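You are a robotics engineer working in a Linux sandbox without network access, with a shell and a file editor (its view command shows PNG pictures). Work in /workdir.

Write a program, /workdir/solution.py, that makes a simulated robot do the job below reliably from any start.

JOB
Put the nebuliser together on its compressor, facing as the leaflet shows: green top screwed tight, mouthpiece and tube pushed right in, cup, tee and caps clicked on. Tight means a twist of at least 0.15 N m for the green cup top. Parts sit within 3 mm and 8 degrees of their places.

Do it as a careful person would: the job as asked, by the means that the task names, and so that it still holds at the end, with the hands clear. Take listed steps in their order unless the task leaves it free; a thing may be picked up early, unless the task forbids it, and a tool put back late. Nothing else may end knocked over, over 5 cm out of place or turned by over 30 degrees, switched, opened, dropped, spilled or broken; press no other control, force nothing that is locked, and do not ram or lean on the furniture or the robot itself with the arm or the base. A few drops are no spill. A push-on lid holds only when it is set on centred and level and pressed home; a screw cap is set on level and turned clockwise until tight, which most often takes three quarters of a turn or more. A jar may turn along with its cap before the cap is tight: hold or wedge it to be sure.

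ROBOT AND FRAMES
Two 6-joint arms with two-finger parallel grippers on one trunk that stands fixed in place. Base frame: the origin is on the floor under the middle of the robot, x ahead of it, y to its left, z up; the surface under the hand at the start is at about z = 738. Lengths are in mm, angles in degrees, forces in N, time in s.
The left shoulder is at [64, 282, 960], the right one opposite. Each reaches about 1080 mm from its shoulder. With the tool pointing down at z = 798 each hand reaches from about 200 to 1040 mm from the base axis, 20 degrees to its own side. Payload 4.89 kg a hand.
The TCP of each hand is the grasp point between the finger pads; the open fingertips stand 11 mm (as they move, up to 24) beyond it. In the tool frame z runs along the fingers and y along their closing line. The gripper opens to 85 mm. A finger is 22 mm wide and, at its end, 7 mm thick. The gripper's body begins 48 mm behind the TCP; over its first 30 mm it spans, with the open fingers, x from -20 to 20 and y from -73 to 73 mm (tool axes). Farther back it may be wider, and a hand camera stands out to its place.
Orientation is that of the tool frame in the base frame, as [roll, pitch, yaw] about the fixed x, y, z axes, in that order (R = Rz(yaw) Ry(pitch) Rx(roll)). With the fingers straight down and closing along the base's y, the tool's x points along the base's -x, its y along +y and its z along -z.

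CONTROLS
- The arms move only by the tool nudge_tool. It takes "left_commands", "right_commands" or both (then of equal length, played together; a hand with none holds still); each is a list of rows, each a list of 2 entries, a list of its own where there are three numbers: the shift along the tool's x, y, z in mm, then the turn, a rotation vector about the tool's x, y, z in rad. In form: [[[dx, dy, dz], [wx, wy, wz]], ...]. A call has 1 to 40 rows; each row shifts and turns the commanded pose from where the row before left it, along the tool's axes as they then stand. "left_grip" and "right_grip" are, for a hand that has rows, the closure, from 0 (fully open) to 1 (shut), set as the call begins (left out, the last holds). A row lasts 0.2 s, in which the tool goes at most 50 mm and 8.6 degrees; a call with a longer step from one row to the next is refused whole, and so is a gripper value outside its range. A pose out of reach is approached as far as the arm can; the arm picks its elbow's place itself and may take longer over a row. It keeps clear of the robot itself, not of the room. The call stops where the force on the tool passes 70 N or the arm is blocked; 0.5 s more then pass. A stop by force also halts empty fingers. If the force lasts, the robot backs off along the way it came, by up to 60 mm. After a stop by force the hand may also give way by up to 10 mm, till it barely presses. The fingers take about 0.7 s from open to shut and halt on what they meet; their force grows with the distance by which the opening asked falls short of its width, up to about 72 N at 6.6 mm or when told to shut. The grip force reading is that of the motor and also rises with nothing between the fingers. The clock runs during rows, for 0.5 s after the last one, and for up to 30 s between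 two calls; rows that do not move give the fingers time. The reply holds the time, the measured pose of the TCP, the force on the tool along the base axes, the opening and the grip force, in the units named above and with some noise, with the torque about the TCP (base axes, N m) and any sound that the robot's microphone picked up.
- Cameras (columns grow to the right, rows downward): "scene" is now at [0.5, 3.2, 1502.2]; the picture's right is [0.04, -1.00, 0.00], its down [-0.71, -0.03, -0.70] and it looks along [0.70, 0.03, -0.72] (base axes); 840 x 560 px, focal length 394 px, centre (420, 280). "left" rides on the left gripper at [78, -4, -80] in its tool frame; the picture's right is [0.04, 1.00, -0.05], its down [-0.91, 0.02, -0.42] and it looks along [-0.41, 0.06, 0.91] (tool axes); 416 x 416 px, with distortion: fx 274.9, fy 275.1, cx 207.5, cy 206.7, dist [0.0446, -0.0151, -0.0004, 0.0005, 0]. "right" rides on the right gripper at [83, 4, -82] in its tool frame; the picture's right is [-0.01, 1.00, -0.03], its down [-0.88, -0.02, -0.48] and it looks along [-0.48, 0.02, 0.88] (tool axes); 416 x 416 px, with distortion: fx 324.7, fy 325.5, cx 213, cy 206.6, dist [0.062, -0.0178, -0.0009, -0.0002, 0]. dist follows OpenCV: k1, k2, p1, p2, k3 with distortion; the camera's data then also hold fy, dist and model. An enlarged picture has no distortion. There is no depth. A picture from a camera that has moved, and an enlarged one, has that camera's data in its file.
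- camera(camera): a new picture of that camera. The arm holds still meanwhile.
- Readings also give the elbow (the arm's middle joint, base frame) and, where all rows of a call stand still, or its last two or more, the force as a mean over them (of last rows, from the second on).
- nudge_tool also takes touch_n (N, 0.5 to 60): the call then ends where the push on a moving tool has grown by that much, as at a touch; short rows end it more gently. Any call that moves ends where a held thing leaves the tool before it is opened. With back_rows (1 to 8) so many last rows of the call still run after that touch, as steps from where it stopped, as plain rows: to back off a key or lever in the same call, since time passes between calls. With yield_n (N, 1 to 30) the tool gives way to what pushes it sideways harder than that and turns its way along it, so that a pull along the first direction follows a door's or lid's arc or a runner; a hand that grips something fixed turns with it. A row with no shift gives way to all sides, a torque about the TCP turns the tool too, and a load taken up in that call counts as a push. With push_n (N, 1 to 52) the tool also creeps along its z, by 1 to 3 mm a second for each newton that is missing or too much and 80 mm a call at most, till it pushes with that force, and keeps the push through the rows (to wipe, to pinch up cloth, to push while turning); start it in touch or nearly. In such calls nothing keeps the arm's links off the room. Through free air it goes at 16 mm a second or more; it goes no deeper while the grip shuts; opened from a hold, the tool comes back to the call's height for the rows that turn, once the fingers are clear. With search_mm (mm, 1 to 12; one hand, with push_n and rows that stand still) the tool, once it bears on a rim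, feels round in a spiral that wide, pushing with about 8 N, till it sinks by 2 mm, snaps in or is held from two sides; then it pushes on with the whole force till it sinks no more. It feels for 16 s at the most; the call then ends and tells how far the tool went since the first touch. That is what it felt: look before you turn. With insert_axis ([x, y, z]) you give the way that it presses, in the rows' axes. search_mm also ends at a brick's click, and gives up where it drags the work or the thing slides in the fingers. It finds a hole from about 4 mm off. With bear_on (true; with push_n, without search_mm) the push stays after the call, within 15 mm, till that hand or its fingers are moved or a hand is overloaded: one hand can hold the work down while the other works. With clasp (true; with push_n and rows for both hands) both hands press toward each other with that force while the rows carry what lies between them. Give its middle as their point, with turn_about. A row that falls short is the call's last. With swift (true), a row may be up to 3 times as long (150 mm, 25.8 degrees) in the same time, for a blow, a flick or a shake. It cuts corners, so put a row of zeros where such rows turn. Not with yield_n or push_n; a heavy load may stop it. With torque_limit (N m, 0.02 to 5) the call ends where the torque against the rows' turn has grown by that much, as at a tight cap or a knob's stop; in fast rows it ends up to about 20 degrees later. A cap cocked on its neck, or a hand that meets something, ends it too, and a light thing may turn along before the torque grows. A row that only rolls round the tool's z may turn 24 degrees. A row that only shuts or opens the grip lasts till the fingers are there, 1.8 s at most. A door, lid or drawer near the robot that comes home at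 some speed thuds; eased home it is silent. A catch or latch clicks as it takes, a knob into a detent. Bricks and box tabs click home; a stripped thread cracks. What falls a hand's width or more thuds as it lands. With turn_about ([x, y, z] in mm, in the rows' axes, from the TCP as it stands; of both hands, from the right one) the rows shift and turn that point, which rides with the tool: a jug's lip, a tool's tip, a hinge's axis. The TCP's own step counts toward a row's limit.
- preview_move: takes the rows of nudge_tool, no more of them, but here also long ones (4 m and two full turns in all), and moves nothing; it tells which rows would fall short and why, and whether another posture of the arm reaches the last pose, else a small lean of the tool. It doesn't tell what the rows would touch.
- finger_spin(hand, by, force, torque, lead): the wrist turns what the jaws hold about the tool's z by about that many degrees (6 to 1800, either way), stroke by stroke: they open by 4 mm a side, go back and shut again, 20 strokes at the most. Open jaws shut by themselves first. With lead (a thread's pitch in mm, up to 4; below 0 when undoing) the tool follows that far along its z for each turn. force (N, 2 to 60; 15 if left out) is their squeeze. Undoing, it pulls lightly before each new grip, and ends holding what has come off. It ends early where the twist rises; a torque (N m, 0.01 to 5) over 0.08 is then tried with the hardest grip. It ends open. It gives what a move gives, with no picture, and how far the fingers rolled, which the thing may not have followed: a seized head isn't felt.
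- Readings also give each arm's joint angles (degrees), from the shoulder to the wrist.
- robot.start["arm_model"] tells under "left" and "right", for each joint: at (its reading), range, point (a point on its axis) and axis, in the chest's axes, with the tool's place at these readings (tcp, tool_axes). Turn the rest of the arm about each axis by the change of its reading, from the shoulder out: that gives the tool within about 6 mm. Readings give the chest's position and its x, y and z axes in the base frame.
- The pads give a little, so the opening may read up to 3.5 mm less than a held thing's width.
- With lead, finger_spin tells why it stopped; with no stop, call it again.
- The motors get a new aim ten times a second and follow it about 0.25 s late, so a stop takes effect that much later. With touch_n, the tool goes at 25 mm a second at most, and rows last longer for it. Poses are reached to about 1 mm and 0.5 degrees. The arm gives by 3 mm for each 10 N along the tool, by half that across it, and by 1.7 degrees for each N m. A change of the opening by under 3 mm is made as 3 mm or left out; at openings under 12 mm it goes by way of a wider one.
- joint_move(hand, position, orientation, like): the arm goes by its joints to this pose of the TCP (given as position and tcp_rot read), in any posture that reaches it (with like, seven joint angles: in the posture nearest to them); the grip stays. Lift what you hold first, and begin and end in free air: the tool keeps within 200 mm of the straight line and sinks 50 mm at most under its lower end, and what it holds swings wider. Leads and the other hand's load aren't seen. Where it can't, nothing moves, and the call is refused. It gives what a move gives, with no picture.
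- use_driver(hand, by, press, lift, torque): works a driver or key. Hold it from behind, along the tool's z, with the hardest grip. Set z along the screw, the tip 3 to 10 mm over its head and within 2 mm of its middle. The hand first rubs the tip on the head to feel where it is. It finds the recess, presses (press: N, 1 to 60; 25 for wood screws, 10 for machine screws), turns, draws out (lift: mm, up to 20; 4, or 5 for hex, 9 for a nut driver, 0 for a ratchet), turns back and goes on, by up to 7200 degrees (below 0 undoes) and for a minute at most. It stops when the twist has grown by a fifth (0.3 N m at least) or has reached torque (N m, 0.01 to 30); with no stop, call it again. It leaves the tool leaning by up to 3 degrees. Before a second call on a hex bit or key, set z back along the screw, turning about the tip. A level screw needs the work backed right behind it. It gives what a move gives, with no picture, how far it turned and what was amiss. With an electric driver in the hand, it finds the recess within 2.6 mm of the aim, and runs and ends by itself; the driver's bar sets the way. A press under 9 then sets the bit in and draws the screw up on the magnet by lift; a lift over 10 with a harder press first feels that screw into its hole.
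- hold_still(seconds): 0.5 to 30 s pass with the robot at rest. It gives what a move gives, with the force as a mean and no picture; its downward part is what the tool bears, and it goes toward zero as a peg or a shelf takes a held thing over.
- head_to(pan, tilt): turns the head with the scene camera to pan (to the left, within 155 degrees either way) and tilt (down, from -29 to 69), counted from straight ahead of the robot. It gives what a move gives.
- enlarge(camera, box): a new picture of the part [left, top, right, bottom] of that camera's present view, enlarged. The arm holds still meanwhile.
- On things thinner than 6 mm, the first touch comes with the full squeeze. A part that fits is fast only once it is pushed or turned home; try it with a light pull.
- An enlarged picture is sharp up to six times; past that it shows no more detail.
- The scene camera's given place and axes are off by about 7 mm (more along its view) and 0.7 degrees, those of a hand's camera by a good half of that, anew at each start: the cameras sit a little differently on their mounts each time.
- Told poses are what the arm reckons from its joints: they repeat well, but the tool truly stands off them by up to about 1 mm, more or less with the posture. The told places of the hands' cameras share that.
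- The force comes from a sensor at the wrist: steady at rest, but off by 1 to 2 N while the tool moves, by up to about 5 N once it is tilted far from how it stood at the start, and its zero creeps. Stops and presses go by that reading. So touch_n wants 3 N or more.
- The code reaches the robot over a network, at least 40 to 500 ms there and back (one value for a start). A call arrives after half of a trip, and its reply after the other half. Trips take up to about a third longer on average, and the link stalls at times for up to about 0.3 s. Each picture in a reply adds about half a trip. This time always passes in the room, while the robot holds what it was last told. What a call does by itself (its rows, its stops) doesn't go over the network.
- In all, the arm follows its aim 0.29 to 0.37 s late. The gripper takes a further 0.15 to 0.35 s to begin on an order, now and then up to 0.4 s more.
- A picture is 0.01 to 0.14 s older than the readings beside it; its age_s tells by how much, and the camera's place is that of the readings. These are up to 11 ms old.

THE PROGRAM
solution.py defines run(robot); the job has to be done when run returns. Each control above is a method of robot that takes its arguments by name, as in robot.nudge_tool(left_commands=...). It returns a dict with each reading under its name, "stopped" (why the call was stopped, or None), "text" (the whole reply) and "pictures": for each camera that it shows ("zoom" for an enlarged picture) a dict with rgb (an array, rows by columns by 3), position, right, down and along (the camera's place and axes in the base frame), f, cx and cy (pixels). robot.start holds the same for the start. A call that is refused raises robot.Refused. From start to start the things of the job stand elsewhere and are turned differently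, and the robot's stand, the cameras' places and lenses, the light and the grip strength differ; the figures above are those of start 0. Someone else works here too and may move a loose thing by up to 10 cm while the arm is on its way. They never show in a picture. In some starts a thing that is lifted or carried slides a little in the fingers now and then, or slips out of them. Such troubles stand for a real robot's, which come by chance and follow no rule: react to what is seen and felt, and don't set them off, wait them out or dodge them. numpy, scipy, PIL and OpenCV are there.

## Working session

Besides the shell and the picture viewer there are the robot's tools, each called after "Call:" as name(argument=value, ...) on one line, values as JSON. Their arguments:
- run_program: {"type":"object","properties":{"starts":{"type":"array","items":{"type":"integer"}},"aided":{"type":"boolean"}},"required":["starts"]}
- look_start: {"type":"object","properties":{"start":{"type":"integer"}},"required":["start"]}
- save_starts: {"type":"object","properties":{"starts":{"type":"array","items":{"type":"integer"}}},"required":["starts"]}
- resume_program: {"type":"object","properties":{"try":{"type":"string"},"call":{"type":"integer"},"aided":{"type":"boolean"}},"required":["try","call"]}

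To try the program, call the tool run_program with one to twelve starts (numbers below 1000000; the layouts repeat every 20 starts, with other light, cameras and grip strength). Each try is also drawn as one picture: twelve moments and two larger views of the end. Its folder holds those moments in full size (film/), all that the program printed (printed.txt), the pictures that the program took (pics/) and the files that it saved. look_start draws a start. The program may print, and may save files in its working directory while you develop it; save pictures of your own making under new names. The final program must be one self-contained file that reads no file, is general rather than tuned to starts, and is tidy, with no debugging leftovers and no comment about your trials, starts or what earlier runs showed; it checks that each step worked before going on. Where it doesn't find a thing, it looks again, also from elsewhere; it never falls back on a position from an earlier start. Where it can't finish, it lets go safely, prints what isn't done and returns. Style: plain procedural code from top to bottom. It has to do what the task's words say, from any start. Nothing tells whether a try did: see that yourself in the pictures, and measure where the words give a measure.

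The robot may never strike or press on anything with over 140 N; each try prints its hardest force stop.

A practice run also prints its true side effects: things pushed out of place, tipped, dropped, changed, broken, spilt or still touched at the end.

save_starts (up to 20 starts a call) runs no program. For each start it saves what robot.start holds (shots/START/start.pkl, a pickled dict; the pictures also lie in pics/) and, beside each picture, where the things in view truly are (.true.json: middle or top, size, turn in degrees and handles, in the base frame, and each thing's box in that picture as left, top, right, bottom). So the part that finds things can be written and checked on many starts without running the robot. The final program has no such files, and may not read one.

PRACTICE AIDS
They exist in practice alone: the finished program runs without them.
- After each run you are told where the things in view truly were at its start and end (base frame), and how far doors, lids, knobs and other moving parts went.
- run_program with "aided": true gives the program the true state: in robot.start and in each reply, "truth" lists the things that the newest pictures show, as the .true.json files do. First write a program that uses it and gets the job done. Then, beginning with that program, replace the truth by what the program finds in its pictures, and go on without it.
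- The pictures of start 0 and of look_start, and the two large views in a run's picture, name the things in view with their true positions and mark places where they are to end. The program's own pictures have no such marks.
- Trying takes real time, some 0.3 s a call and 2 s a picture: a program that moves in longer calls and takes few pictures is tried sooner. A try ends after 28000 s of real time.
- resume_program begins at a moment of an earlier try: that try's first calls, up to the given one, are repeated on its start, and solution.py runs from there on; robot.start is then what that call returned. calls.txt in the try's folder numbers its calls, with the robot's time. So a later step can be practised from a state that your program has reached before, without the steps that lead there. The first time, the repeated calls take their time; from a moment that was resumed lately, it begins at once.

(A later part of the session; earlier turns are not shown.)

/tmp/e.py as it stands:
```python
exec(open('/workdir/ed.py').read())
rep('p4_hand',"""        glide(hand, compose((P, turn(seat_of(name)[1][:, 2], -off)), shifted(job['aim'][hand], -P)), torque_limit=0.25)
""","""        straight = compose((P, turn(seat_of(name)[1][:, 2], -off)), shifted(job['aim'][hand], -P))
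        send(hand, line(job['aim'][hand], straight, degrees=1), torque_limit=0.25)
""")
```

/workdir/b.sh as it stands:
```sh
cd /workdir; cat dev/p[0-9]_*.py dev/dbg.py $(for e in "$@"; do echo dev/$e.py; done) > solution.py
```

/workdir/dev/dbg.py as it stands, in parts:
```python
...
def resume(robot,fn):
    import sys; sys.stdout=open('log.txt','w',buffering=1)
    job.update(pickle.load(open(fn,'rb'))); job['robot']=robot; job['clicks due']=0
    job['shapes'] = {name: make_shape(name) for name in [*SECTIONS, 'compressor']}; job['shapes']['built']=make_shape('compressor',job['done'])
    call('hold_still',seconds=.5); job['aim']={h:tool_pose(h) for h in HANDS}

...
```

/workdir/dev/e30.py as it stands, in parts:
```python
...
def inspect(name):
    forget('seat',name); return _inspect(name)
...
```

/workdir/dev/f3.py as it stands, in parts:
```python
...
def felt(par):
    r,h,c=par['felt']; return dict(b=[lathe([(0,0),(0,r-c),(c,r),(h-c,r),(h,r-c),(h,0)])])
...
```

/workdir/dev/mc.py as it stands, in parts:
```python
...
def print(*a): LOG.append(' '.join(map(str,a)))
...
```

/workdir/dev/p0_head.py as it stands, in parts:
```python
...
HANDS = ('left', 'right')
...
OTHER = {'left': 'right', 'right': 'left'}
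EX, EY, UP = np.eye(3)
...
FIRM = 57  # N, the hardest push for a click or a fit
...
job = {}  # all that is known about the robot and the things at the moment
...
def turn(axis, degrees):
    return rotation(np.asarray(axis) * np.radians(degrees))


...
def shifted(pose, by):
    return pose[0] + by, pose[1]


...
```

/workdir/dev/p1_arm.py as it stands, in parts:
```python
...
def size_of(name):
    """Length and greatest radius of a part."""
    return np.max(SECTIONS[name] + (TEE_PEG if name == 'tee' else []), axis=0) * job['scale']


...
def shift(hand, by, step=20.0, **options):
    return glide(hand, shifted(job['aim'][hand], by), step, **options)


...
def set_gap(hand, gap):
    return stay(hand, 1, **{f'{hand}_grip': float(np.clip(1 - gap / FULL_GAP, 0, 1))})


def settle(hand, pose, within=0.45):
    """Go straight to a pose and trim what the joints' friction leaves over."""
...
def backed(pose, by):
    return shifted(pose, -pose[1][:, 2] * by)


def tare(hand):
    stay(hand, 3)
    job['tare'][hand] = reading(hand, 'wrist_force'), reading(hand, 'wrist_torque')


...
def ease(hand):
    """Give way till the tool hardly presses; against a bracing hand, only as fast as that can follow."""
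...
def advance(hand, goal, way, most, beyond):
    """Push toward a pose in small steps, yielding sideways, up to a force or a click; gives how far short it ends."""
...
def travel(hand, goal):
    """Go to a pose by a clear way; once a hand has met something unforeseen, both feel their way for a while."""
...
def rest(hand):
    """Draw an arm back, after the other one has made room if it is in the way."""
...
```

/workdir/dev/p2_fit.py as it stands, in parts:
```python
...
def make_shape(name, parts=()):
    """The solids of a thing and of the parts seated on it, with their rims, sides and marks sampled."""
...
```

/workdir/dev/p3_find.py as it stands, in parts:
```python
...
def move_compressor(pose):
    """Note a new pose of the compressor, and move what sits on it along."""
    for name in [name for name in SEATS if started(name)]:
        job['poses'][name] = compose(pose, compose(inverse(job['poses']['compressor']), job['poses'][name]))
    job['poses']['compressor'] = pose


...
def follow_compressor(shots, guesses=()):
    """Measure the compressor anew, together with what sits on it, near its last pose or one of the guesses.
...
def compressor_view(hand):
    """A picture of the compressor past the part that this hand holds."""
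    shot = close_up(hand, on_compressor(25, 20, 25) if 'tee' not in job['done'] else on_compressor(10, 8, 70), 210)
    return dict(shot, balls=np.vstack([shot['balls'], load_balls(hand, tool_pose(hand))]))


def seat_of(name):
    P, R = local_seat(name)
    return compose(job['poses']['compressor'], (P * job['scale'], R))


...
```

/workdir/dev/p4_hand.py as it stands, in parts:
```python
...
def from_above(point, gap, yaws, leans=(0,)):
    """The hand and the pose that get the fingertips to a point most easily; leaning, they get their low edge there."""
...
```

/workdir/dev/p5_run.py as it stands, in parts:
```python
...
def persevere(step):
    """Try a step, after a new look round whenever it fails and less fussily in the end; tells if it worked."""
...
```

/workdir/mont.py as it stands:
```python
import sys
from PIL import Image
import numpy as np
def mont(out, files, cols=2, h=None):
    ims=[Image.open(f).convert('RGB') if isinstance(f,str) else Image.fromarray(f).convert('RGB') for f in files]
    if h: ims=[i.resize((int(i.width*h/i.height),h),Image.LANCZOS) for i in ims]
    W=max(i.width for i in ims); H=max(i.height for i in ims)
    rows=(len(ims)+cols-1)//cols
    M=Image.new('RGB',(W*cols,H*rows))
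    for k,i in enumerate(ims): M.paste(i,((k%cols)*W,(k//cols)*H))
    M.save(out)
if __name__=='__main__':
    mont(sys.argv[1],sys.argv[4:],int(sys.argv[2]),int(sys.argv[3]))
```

```bash
cd /workdir && cut -c1-130 runs/052_start512/log.txt; ls runs/052_start512/pics | grep png | tail -8; python3 mont.py /tmp/m.png 3 416 $(ls runs/052_start512/pics/*zoom.png | tail -6)
```

```text
GAP 22 23.19274785789479 right 0.0 1.0542158117224905
     at [ 0.3 -0.1 -1.3] F [0. 0. 0.] gap 22.9 0.0
     at [-0.6 -0.6 -0.2] F [0. 0. 1.] gap 22.9 0.1
     at [-0.  -0.2  0.1] F [ 2.  0. -3.] gap 22.9 0.0
     at [-0.  -0.2  0.1] F [ 2.  0. -5.] gap 22.9 0.6
     at [-0.  -0.2  0.2] F [ 2. -0. -7.] gap 22.9 0.2
     at [-0.  -0.2  0.2] F [  3.   0. -11.] gap 22.9 0.2
     at [-0.  -0.2  0.3] F [  3.   0. -15.] gap 23.1 0.8
     at [ 0.1 -0.2  0.4] F [  2.  -1. -21.] gap 23.1 1.3
     at [ 0.1 -0.2  0.5] F [  3.  -1. -24.] gap 23.1 2.3
     at [ 0.1 -0.2  0.5] F [  4.  -1. -28.] gap 23.7 2.7
     at [ 0.2 -0.4  0.7] F [  6.  -0. -34.] gap 23.7 4.2
     at [ 0.2 -0.4  0.7] F [  7.  -0. -38.] gap 23.9 4.8
     at [ 0.2 -0.   0.7] F [  4.   1. -43.] gap 22.9 9.3
     at [ 0.2 -0.   0.7] F [  4.   1. -47.] gap 22.9 9.7
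     at [ 0.2 -0.   0.7] F [  5.   1. -51.] gap 22.9 9.1
     at [0.3 0.  0.8] F [  3.   0. -53.] gap 22.9 9.6
     at [0.3 0.  0.8] F [  4.   0. -56.] gap 22.9 9.3
     at [0.3 0.  0.8] F [  4.   0. -59.] gap 22.9 10.0
  adv 26 57 short -0.8 F 58.6 aside 4.3
     at [ 0.4 -0.4  0.3] F [ -9.  -1. -20.] gap 22.4 5.8
     at [ 1.7 -0.2  0.2] F [-5. -1. -7.] gap 21.3 0.6
     at [ 1.6 -0.3  0.1] F [-2. -1. -3.] gap 21.3 0.5
   ! 32 stopped in row 1 (right hand): the held thing left the tool; the commanded pose is now the measured one
     at [ 2.1  0.1 -0. ] F [ 0. -0.  0.] gap 24.4 0.0
     at [  1.8  -0.2 -40.2] F [0. 0. 1.] gap 24.4 0.0
GAP 25 26.355395293062262 right 0.0 1.0542158117224905
     at [-0.2 -0.8 -1.5] F [ 0.  0. -1.] gap 27.3 0.1
     at [ 0.4  0.7 -0.2] F [-0.  0. -1.] gap 27.3 0.0
     at [ 0.  -0.3  0.2] F [ 0.  0. -2.] gap 27.3 0.1
     at [ 0.1 -0.2  0.2] F [ 1.  0. -6.] gap 27.3 0.1
     at [ 0.1 -0.2  0.3] F [ 2.  0. -9.] gap 27.3 0.0
     at [-0.  -0.3  0.3] F [  2.   0. -13.] gap 27.3 0.7
     at [-0.1 -0.6  0.3] F [  3.   1. -16.] gap 25.2 3.8
     at [-0.  -0.5  0.4] F [  2.  -0. -19.] gap 25.2 3.7
     at [-0.  -0.5  0.4] F [  3.  -0. -25.] gap 25.2 3.0
     at [-0.  -0.5  0.5] F [  4.  -0. -29.] gap 25.2 4.2
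     at [-0.  -0.5  0.5] F [  5.  -0. -35.] gap 25.2 4.3
     at [ 0.1 -0.5  0.6] F [  4.  -1. -39.] gap 25.2 4.1
     at [ 0.1 -0.6  0.7] F [  5.  -1. -44.] gap 25.2 5.5
     at [ 0.  -0.6  0.7] F [  6.  -1. -48.] gap 25.5 7.3
     at [ 0.2 -0.5  0.8] F [  3.  -0. -52.] gap 26.0 7.8
     at [ 0.2 -0.6  0.8] F [  3.   0. -53.] gap 26.0 8.3
     at [ 0.2 -0.7  0.9] F [  4.  -0. -58.] gap 26.0 9.2
  adv 62 57 short -0.9 F 57.5 aside 3.8
     at [ 0.2 -0.3  0.3] F [ -6.  -0. -19.] gap 25.2 3.4
   ! 66 stopped in row 2 (right hand): the held thing left the tool; the commanded pose is now the measured one
     at [2.4 0.9 0.3] F [-1.  1. -6.] gap 26.8 0.8
     at [2.3 0.9 0.3] F [-0.  0. -2.] gap 26.8 0.4
     at [  3.1   0.7 -38.3] F [0. 0. 0.] gap 26.8 0.1
GAP 28 29.518042728229734 right 0.0 1.0542158117224905
     at [-0.1  0.1 -0.9] F [ 0. -0. -0.] gap 29.6 0.0
     at [-0.   0.4  0.1] F [0. 0. 0.] gap 29.6 0.1
     at [0.  0.3 0.3] F [ 1.  0. -4.] gap 29.6 0.2
     at [0.  0.3 0.3] F [ 2. -0. -6.] gap 29.6 0.1
     at [0.1 0.2 0.4] F [  3.  -0. -10.] gap 29.6 0.2
     at [0.1 0.1 0.4] F [  2.   2. -13.] gap 29.9 1.2
     at [0.2 0.  0.5] F [  3.   2. -17.] gap 29.9 2.4
     at [0.1 0.2 0.6] F [  6.   0. -23.] gap 30.4 2.4
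     at [0.3 0.1 0.6] F [  3.   1. -26.] gap 30.4 3.3
     at [-0.1  0.5  0.8] F [  3.   1. -29.] gap 26.0 0.1
     at [-0.1 -0.   1.3] F [  5.   0. -35.] gap 28.9 5.8
     at [0.1 0.2 1.5] F [  3.   0. -39.] gap 28.9 6.0
     at [0.1 0.4 1.6] F [  4.   1. -44.] gap 29.1 7.4
   ! 91 stopped in row 1 (right hand): the held thing left the tool; the commanded pose is now the measured one
     at [ 0.1  1.8 15.4] F [ -2.   5. -23.] gap 30.4 3.8
  adv 92 57 short -15.4 F 23.0 aside 5.6
   ! 95 stopped in row 3 (right hand): the held thing left the tool; the commanded pose is now the measured one
     at [ 0.5  0.7 15. ] F [-2. -1. -3.] gap 29.9 0.1
     at [ 0.5  0.7 15. ] F [-3. -1. -2.] gap 29.9 0.1
     at [ 0.5  0.7 15. ] F [-3. -1.  0.] gap 29.9 0.1
     at [ 0.4  0.6 15. ] F [-0. -0. -0.] gap 29.9 0.0
     at [  0.5   1.  -24.7] F [-1. -1.  1.] gap 28.9 0.1
742_zoom.png
749_zoom.png
771_zoom.png
787_zoom.png
808_zoom.png
820_zoom.png
839_zoom.png
```

View /tmp/m.png

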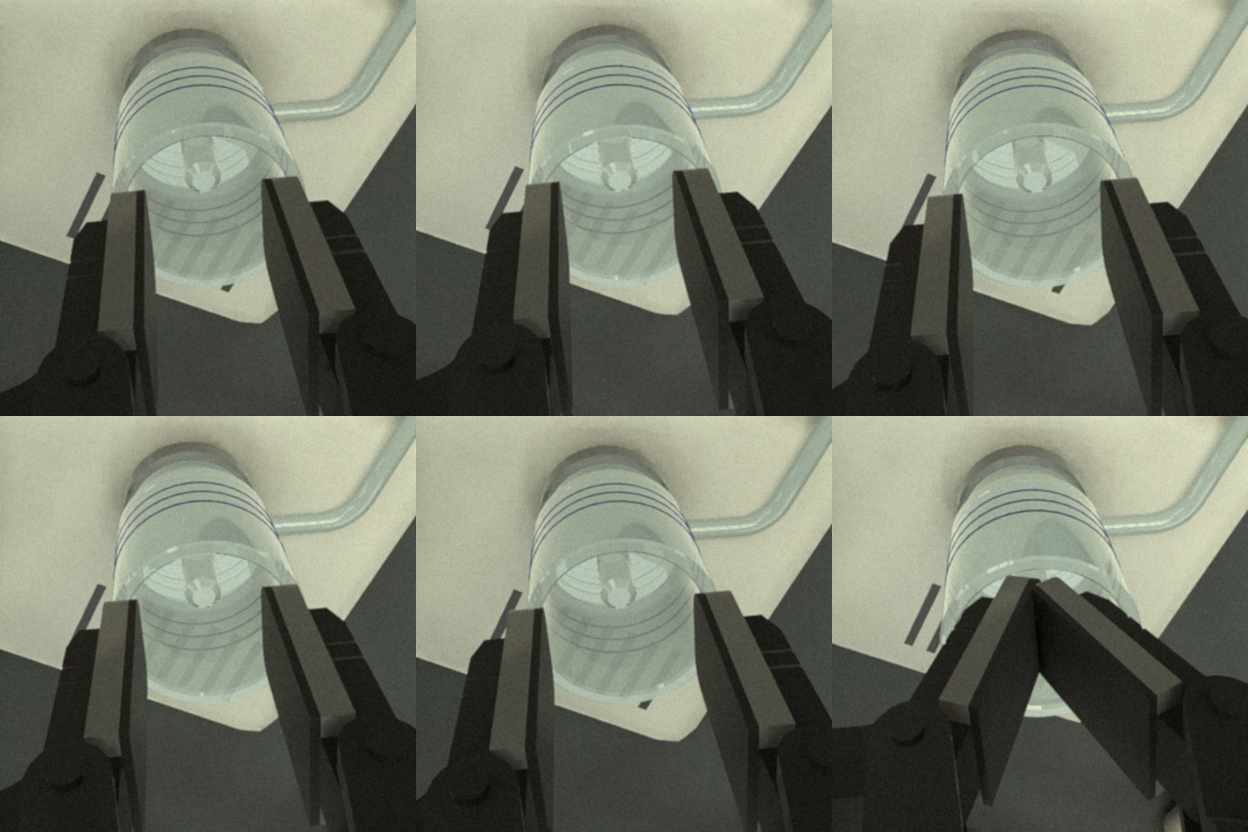

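```bash
cd /workdir && cat > dev/e31.py <<'E'

def run(robot):
    resume(robot, '/workdir/runs/051_start512/job_cup.pkl')
    job['done'].pop()
    name='cup'
    for off in ((0,0,0),(0,1.5,0),(1.5,-1.5,0),(-1.5,0,0)):
      for g in (20,22,24,26,28):
        gap=g*job['scale']
        hand, home = from_above(seat_of(name)[0] + UP * size_of(name)[0], gap, range(-90, 91, 30), (0, 10, 20))
        rest(OTHER[hand])
        travel(hand, backed(home, 30))
        set_gap(hand, 50)
        follow_compressor([compressor_view(hand)])
        hand, home = from_above(seat_of(name)[0] + UP * size_of(name)[0], gap, range(-90, 91, 30), (0, 10, 20))
        home=shifted(home,home[1]@off)
        set_gap(hand, gap)
        settle(hand, backed(home, 3))
        tare(hand)
        s=advance(hand, home, -UP, FIRM, 6)
        print('GAP',g,off,'%.1f'%s,felt(hand))
        ease(hand)
        shift(hand, UP * 40)
E
sh b.sh e31
```

```text
(no output)
```

Call:
resume_program(try="051_start512", call=692)

```text
start 512: the program ran to its end; ended at 1318 s after 634 calls; force stops 0; side effects: none; picture: runs/053_start512/film.png
truly, at the start (base frame, mm): nebuliser compressor middle [693.0, -54.0, 790.0], turned -90.0 degrees; felt filter middle [894.0, -49.0, 752.0], turned -169.0 degrees; blue jet baffle middle [595.0, 83.0, 765.0], turned -54.0 degrees; mouthpiece middle [666.0, -333.0, 760.0], turned -81.0 degrees; ribbed tube middle [776.0, -242.0, 759.0], turned 36.0 degrees; filter cover middle [843.0, -171.0, 755.0], turned -80.0 degrees; nebuliser cup middle [711.0, 217.0, 762.0], turned -178.0 degrees; green cup top middle [513.0, -19.0, 762.0], turned -24.0 degrees; white tee piece middle [847.0, 180.0, 757.0], turned -5.0 degrees; orange valve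 cap middle [665.0, 114.0, 748.0], turned 157.0 degrees; drying rack middle [683.0, -281.0, 750.0], turned -57.0 degrees
truly, at the end (base frame, mm): nebuliser compressor middle [694.0, -53.0, 790.0], turned -90.0 degrees; blue jet baffle middle [595.0, 83.0, 765.0], turned -54.0 degrees; mouthpiece middle [666.0, -333.0, 760.0], turned -81.0 degrees; ribbed tube middle [776.0, -242.0, 759.0], turned 36.0 degrees; filter cover middle [730.0, -117.0, 829.0], turned -89.0 degrees; nebuliser cup middle [689.0, -28.0, 851.0], turned 141.0 degrees; green cup top middle [513.0, -19.0, 762.0], turned -24.0 degrees; white tee piece middle [847.0, 180.0, 757.0], turned -5.0 degrees; orange valve cap middle [665.0, 114.0, 748.0], turned 157.0 degrees; drying rack middle [683.0, -281.0, 750.0], turned -57.0 degrees; nebuliser leaflet middle [1025.0, -92.0, 869.0], turned -93.0 degrees
```

```bash
cd /workdir && grep GAP runs/053_start512/log.txt | sort -k2 -n -s; grep -n 'adv .* 57\|DONE c' runs/051_start509/log.txt runs/051_start516/log.txt runs/036_start272/log.txt | cut -c1-110 | grep -B2 'DONE cup'
```

```text
GAP 20 (0, 0, 0) -14.4 [-1.5  0.  26.7]
GAP 20 (0, 1.5, 0) -1.6 [-3.1 -0.5 57.1]
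GAP 20 (1.5, -1.5, 0) -6.2 [  7.8 -19.9  32.9]
GAP 20 (-1.5, 0, 0) -1.2 [-5.  -0.8 58.4]
GAP 22 (0, 0, 0) -0.8 [-3.9 -0.3 57.6]
GAP 22 (0, 1.5, 0) -15.5 [ 0.5 -6.6 22.4]
GAP 22 (1.5, -1.5, 0) -6.7 [  9.1 -22.7  34.6]
GAP 22 (-1.5, 0, 0) -14.2 [ 1.  -2.4 28.2]
GAP 24 (0, 0, 0) -7.0 [-4.2 -0.4 34.7]
GAP 24 (0, 1.5, 0) -1.1 [-2.9 -0.5 59.5]
GAP 24 (1.5, -1.5, 0) -11.7 [ 4.  -8.6 18.8]
GAP 24 (-1.5, 0, 0) -14.4 [-5.4 -0.5 40.4]
GAP 26 (0, 0, 0) -6.7 [  7.  -19.9  30.3]
GAP 26 (0, 1.5, 0) -13.1 [-5.6  9.3 21.5]
GAP 26 (1.5, -1.5, 0) -0.8 [-2.5 -1.9 57.7]
GAP 26 (-1.5, 0, 0) -12.4 [ 0.2  1.3 20.3]
GAP 28 (0, 0, 0) -0.6 [-3.3 -3.  57.5]
GAP 28 (0, 1.5, 0) -0.8 [-2.1  0.2 57.5]
GAP 28 (1.5, -1.5, 0) -0.7 [-1.9 -2.4 57.9]
GAP 28 (-1.5, 0, 0) -14.2 [-2.3 -4.4 17.8]
runs/051_start509/log.txt:240:  adv 667 57 short -0.1 F 25.5 aside 3.0
runs/051_start509/log.txt:260:  adv 722 57 short -0.7 F 58.5 aside 3.8
runs/051_start509/log.txt:268:DONE cup 736 901.9 
--
runs/051_start516/log.txt:240:  adv 707 57 short 1.4 F 22.4 aside 4.0
runs/051_start516/log.txt:259:  adv 768 57 short 1.2 F 60.2 aside 5.1
runs/051_start516/log.txt:266:DONE cup 783 778.9 
--
runs/036_start272/log.txt:99:DONE cover 385 430.2 
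runs/036_start272/log.txt:123:  adv 503 57 short -13.2 F 17.8 aside 10.3
runs/036_start272/log.txt:130:DONE cup 518 580.5 
```

```bash
cd /workdir && sed -i 's/for g in (20,22,24,26,28)/for g in (30,32,34)/; s/for off in ((0,0,0),(0,1.5,0),(1.5,-1.5,0),(-1.5,0,0))/for off in ((0,0,0),(0,1.5,0),(1.5,-1.5,0),(-1.5,0,0))*2/' dev/e31.py && sh b.sh e31
```

```text
(no output)
```

Call:
resume_program(try="051_start512", call=692)

```text
start 512: the program ran to its end; ended at 1556 s after 836 calls; force stops 3, the hardest at 70 N; side effects: none; picture: runs/054_start512/film.png
truly, at the start (base frame, mm): nebuliser compressor middle [693.0, -54.0, 790.0], turned -90.0 degrees; felt filter middle [894.0, -49.0, 752.0], turned -169.0 degrees; blue jet baffle middle [595.0, 83.0, 765.0], turned -54.0 degrees; mouthpiece middle [666.0, -333.0, 760.0], turned -81.0 degrees; ribbed tube middle [776.0, -242.0, 759.0], turned 36.0 degrees; filter cover middle [843.0, -171.0, 755.0], turned -80.0 degrees; nebuliser cup middle [711.0, 217.0, 762.0], turned -178.0 degrees; green cup top middle [513.0, -19.0, 762.0], turned -24.0 degrees; white tee piece middle [847.0, 180.0, 757.0], turned -5.0 degrees; orange valve cap middle [665.0, 114.0, 748.0], turned 157.0 degrees; drying rack middle [683.0, -281.0, 750.0], turned -57.0 degrees
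truly, at the end (base frame, mm): nebuliser compressor middle [693.0, -53.0, 790.0], turned -90.0 degrees; blue jet baffle middle [595.0, 83.0, 765.0], turned -54.0 degrees; mouthpiece middle [666.0, -333.0, 760.0], turned -81.0 degrees; ribbed tube middle [776.0, -242.0, 759.0], turned 36.0 degrees; filter cover middle [730.0, -117.0, 829.0], turned -89.0 degrees; nebuliser cup middle [688.0, -28.0, 851.0], turned 141.0 degrees; green cup top middle [513.0, -19.0, 762.0], turned -24.0 degrees; white tee piece middle [847.0, 180.0, 757.0], turned -5.0 degrees; orange valve cap middle [665.0, 114.0, 748.0], turned 157.0 degrees; drying rack middle [683.0, -281.0, 750.0], turned -57.0 degrees; nebuliser leaflet middle [1025.0, -92.0, 869.0], turned -93.0 degrees
```

```bash
cd /workdir; grep GAP runs/054_start512/log.txt | sort -k2 -n -s
```

```text
GAP 30 (0, 0, 0) -7.5 [  9.1 -17.7  27.3]
GAP 30 (0, 1.5, 0) -13.8 [-4.5 -1.4 31.1]
GAP 30 (1.5, -1.5, 0) -1.5 [-3.5 -2.7 58.4]
GAP 30 (-1.5, 0, 0) -1.9 [-4.  -1.2 58.3]
GAP 30 (0, 0, 0) -2.0 [-3.6 -6.9 57.2]
GAP 30 (0, 1.5, 0) -0.4 [-2.6 -2.3 58. ]
GAP 30 (1.5, -1.5, 0) -10.3 [ 4.2 -7.9 17.4]
GAP 30 (-1.5, 0, 0) -0.4 [-4.4  0.  57.5]
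GAP 32 (0, 0, 0) -0.7 [-3.2 -0.3 58.2]
GAP 32 (0, 1.5, 0) -1.1 [-3.5 -0.1 60.2]
GAP 32 (1.5, -1.5, 0) -0.7 [-2.6 -0.9 57.8]
GAP 32 (-1.5, 0, 0) -0.5 [-1.8 -1.6 60.1]
GAP 32 (0, 0, 0) -17.1 [ 1.1  2.1 31. ]
GAP 32 (0, 1.5, 0) -1.5 [-5.8  1.4 59.9]
GAP 32 (1.5, -1.5, 0) -16.2 [ 3.9  6.5 19. ]
GAP 32 (-1.5, 0, 0) -1.4 [-4.2 -1.2 61.2]
GAP 34 (0, 0, 0) -1.3 [-3.3 -0.4 59.7]
GAP 34 (0, 1.5, 0) -12.5 [-0.7 -2.2  3.8]
GAP 34 (1.5, -1.5, 0) -1.7 [-1.  -2.6 57.6]
GAP 34 (-1.5, 0, 0) -1.9 [-2.7 -3.1 60. ]
GAP 34 (0, 0, 0) -17.9 [-0.7  3.7 23.2]
GAP 34 (0, 1.5, 0) -17.6 [-3.6  3.  20.6]
GAP 34 (1.5, -1.5, 0) -1.6 [-3.3 -2.3 58.9]
GAP 34 (-1.5, 0, 0) -6.4 [  6.5 -18.7  39.4]
```

```bash
cd /workdir; cat > dev/e32.py <<'E'

def run(robot):
    resume(robot, '/workdir/runs/051_start509/job_mouthpiece.pkl')
    move_compressor((np.r_[666.6,22.3,job['poses']['compressor'][0][2]],turn(UP,-22.9)))
    P,R=seat_of('tube'); job['poses']['tube']=P-R[:,2]*6,R
    job['fussy']=True
    inspect('tube')
    job['done'].append('tube')
    job['shapes']['built'] = make_shape('compressor', job['done'])
    print(persevere('last check of the top'))
    for hand in HANDS:
        rest(hand)
E
sh b.sh e32
```

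```text
(no output)
```

Call:
resume_program(try="049_start509", call=1046)

```text
start 509: the program ran to its end; ended at 1451 s after 44 calls; force stops 0; side effects: none; picture: runs/055_start509/film.png
truly, at the start (base frame, mm): nebuliser compressor middle [690.0, 18.0, 785.0], turned -23.0 degrees; felt filter middle [903.0, -115.0, 751.0], turned 179.0 degrees; blue jet baffle middle [800.0, 219.0, 763.0], turned 82.0 degrees; mouthpiece middle [628.0, -194.0, 754.0], turned 54.0 degrees; ribbed tube middle [773.0, -306.0, 758.0], turned -8.0 degrees; filter cover middle [553.0, 113.0, 753.0], turned -172.0 degrees; nebuliser cup middle [585.0, 278.0, 760.0], turned -175.0 degrees; green cup top middle [813.0, -151.0, 760.0], turned 110.0 degrees; white tee piece middle [687.0, 158.0, 755.0], turned 171.0 degrees; orange valve cap middle [656.0, 271.0, 748.0], turned -73.0 degrees; drying rack middle [700.0, -256.0, 750.0], turned -46.0 degrees
truly, at the end (base frame, mm): nebuliser compressor middle [683.0, 15.0, 785.0], turned -27.0 degrees; blue jet baffle middle [660.0, 22.0, 854.0], turned 56.0 degrees; mouthpiece middle [620.0, 43.0, 905.0], turned -28.0 degrees; ribbed tube middle [721.0, -9.0, 905.0], turned -27.0 degrees; filter cover middle [749.0, 18.0, 820.0], turned 156.0 degrees; nebuliser cup middle [660.0, 22.0, 840.0], turned 147.0 degrees; green cup top middle [660.0, 22.0, 873.0], turned 23.0 degrees; white tee piece middle [660.0, 22.0, 903.0], turned -27.0 degrees; orange valve cap middle [660.0, 22.0, 929.0], turned -100.0 degrees
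```

```bash
cd /workdir; cut -c1-160 runs/055_start509/log.txt
```

```text
   fit follow_compressor compressor d [-2.3 -0.9 -0. ] [ 0.  -0.  -0.4] 0.34 
   fit follow_compressor compressor d [-6.  -0.3  0. ] [-0.  -0.  -0.4] 0.54 
   fit follow_compressor compressor d [-6.  -0.3  0. ] [-0.  -0.  -0.4] 0.54 
   fit inspect tube d [ 0.1 -0.2 -0.9] [-0.7  1.3 -0.3] 0.70 [-0.2  0.8  0.2] ax [ 0.4 -0.4] yaw -1.4
   fit inspect tube d [-0.1 -0.4 -0.5] [-0.5  1.3 -0.1] 0.47 [ 0.1  0.5 -5.6] ax [ 0.1 -0.2] yaw -1.4
   fit inspect tube d [-0.1 -0.3 -1.4] [-0.8  1.5 -0.1] 0.46 [-0.1  1.4 -5.7] ax [ 0.3 -0.5] yaw -1.6
   fit follow_compressor compressor d [-0.1 -0.4  0. ] [-0.  -0.   0.2] 0.54 
   fit follow_compressor compressor d [ 0.4 -0.6 -0. ] [-0.  -0.   0.1] 0.51 
   fit follow_compressor compressor d [ 0.5 -0.7 -0. ] [-0. -0.  0.] 0.46 
  grip tee -0.1 28.1
  adv 29 10 short -0.1 F 12.2 aside 2.6
    roll 1 T 0.14 z 0.0 [-2.2 -0.9 12.2]
    roll 1 T 0.16 z 0.0 [-2.  -0.2 11.5]
    roll 1 T 0.16 z 0.0 [-2.1 -0.7 11.8]
    roll 1 T 0.15 z 0.0 [-2.7 -0.9 11.7]
    roll 1 T 0.16 z 0.0 [-2.3 -0.9 11.2]
    roll 1 T 0.56 z 0.0 [-2.5 -1.  11.8]
True
OFF right 11 [-6.9   4.2  -1.53] [ 0.4 -0.2 -0.9] [-7.3, -23.7, 0.0, 105.9, 82.4, 89.5, -6.5] 
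```

```bash
cd /workdir && cat dev/p[0-9]_*.py > solution.py && cp solution.py keep/final5.py && python3 - <<'E'
import ast,re,builtins
s=open('/workdir/solution.py').read(); t=ast.parse(s)
print('lines',s.count('\n'),'long',[i+1 for i,l in enumerate(s.split('\n')) if len(l)>120])
names=[n.name for n in t.body if isinstance(n,(ast.FunctionDef,ast.ClassDef))]+[x.id for n in t.body if isinstance(n,ast.Assign) for x in ast.walk(n.targets[0]) if isinstance(x,ast.Name)]
print('unused',[n for n in names if len(re.findall(r'\b'+n+r'\b',s))<2],'twice',{n for n in names if names.count(n)>1})
stored={x.id for x in ast.walk(t) if isinstance(x,ast.Name) and isinstance(x.ctx,ast.Store)}|{a.arg for a in ast.walk(t) if isinstance(a,ast.arg)}|set(names)|set(dir(builtins))|{'np','cv2','ndimage','Rotation','suppress','product','setback'}
print('undefined',{x.id for x in ast.walk(t) if isinstance(x,ast.Name)}-stored)
print('leftovers',re.findall(r'truth|pickle|open\(|TEST|dbg',s))
E
diff keep/final4.py solution.py
```

```text
lines 1878 long []
unused [] twice set()
undefined set()
leftovers []
1034a1035
>     """From 0 to 1, whether the pictures have enough of a part's colour where this pose puts it."""
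1037,1038c1038,1039
<     return np.mean([likeness(colour_at(shot, project(shot, points)[None]) - job['table colour'][shot['camera']], name)
<                     for shot in shots])
---
>     colours = [colour_at(shot, project(shot, points)[None]) - job['table colour'][shot['camera']] for shot in shots]
>     return min(4 * likeness(np.array(colours), name).mean(), 1)
1062c1063
<     return pose, share * min(colour_share(name, pose, shots) / 0.25, 1)
---
>     return pose, share * colour_share(name, pose, shots)
1167,1168c1168,1169
< def faces_so(pose, shots):
<     """Whether the vents and the filter lie as this pose of the compressor has them; its round tower fits any turn."""
---
> def faces_so(pose, shots, low, high):
>     """Whether all that stands out from the round tower between two heights lies as this compressor pose has it."""
1171c1172,1173
<     weight = weight * (norm((X - pose[0])[:, :2]) > 30) * (X[:, 2] < pose[0][2] + 35)
---
>     x, y, z = (X - pose[0]).T
>     weight = weight * (np.hypot(x, y) > 30) * (z > low) * (z < high)
1176c1178,1181
<     """Measure the compressor anew, together with what sits on it, near its last pose or one of the guesses."""
---
>     """Measure the compressor anew, together with what sits on it, near its last pose or one of the guesses.
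> 
>     A push into the tee can swing it against the case, so from then on it will do if one of the two is followed.
>     """
1181c1186,1187
<     job['in place'] = share > 0.45 and faces_so(pose, shots)
---
>     by_tee = started('mouthpiece') and not guesses and faces_so(pose, shots, 70, 130)
>     job['in place'] = share > 0.45 and (by_tee or faces_so(pose, shots, -5, 35))
1222c1228,1229
<     return norm(P[:2]) < 4 and -12 < P[2] < SEATS[name][1] - 2 and angle(R[:, 2], UP) < 9
---
>     in_line = norm(P[:2]) < 4 and angle(R[:, 2], UP) < (20 if name in SIDEWAYS else 9)
>     return in_line and -12 < P[2] < SEATS[name][1] - 2
1229a1237,1254
> def seat_views(name):
>     point = middle_of(name, seat_of(name))
>     return two_views(min(HANDS, key=lambda hand: norm(job['aim'][hand][0] - point)), point, 200, 10)
> 
> 
> def check_seat(name):
>     """Measure a part anew that was left on its seat, or look there for one that has got lost."""
>     home, axes = seat_of(name)
>     _, R = job['poses'].setdefault(name, (home, axes))
>     shots = seat_views(name)
>     fits = [fit(name, (home + axes[:, 2] * short, R), shots, spreads)
>             for short in np.arange(0, SEATS[name][1], 5) for spreads in (FINE, COARSE)]
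>     pose, share = max(fits, key=lambda result: result[1])
>     job['poses'][name] = straightened(name, pose)
>     if share * colour_share(name, pose, shots) < (0.45 if started(name) else 0.6):
>         del job['poses'][name]
> 
> 
1690c1715
<     start, tight = job['aim'][hand], tighten(hand, 7)
---
>     start, tight = job['aim'][hand], tighten(hand, 14)
1729,1731c1754
<     point = middle_of(name, seat_of(name))
<     hand = min(HANDS, key=lambda hand: norm(job['aim'][hand][0] - point))
<     shots = two_views(hand, point, 200, 10)
---
>     shots = seat_views(name)
1767c1790
< def survey():
---
> def survey(step):
1787a1811,1812
>         if step in SEATS and (started(step) or step not in job['poses']):
>             check_seat(step)
1827c1852
<                 survey()
---
>                 survey(step)
```

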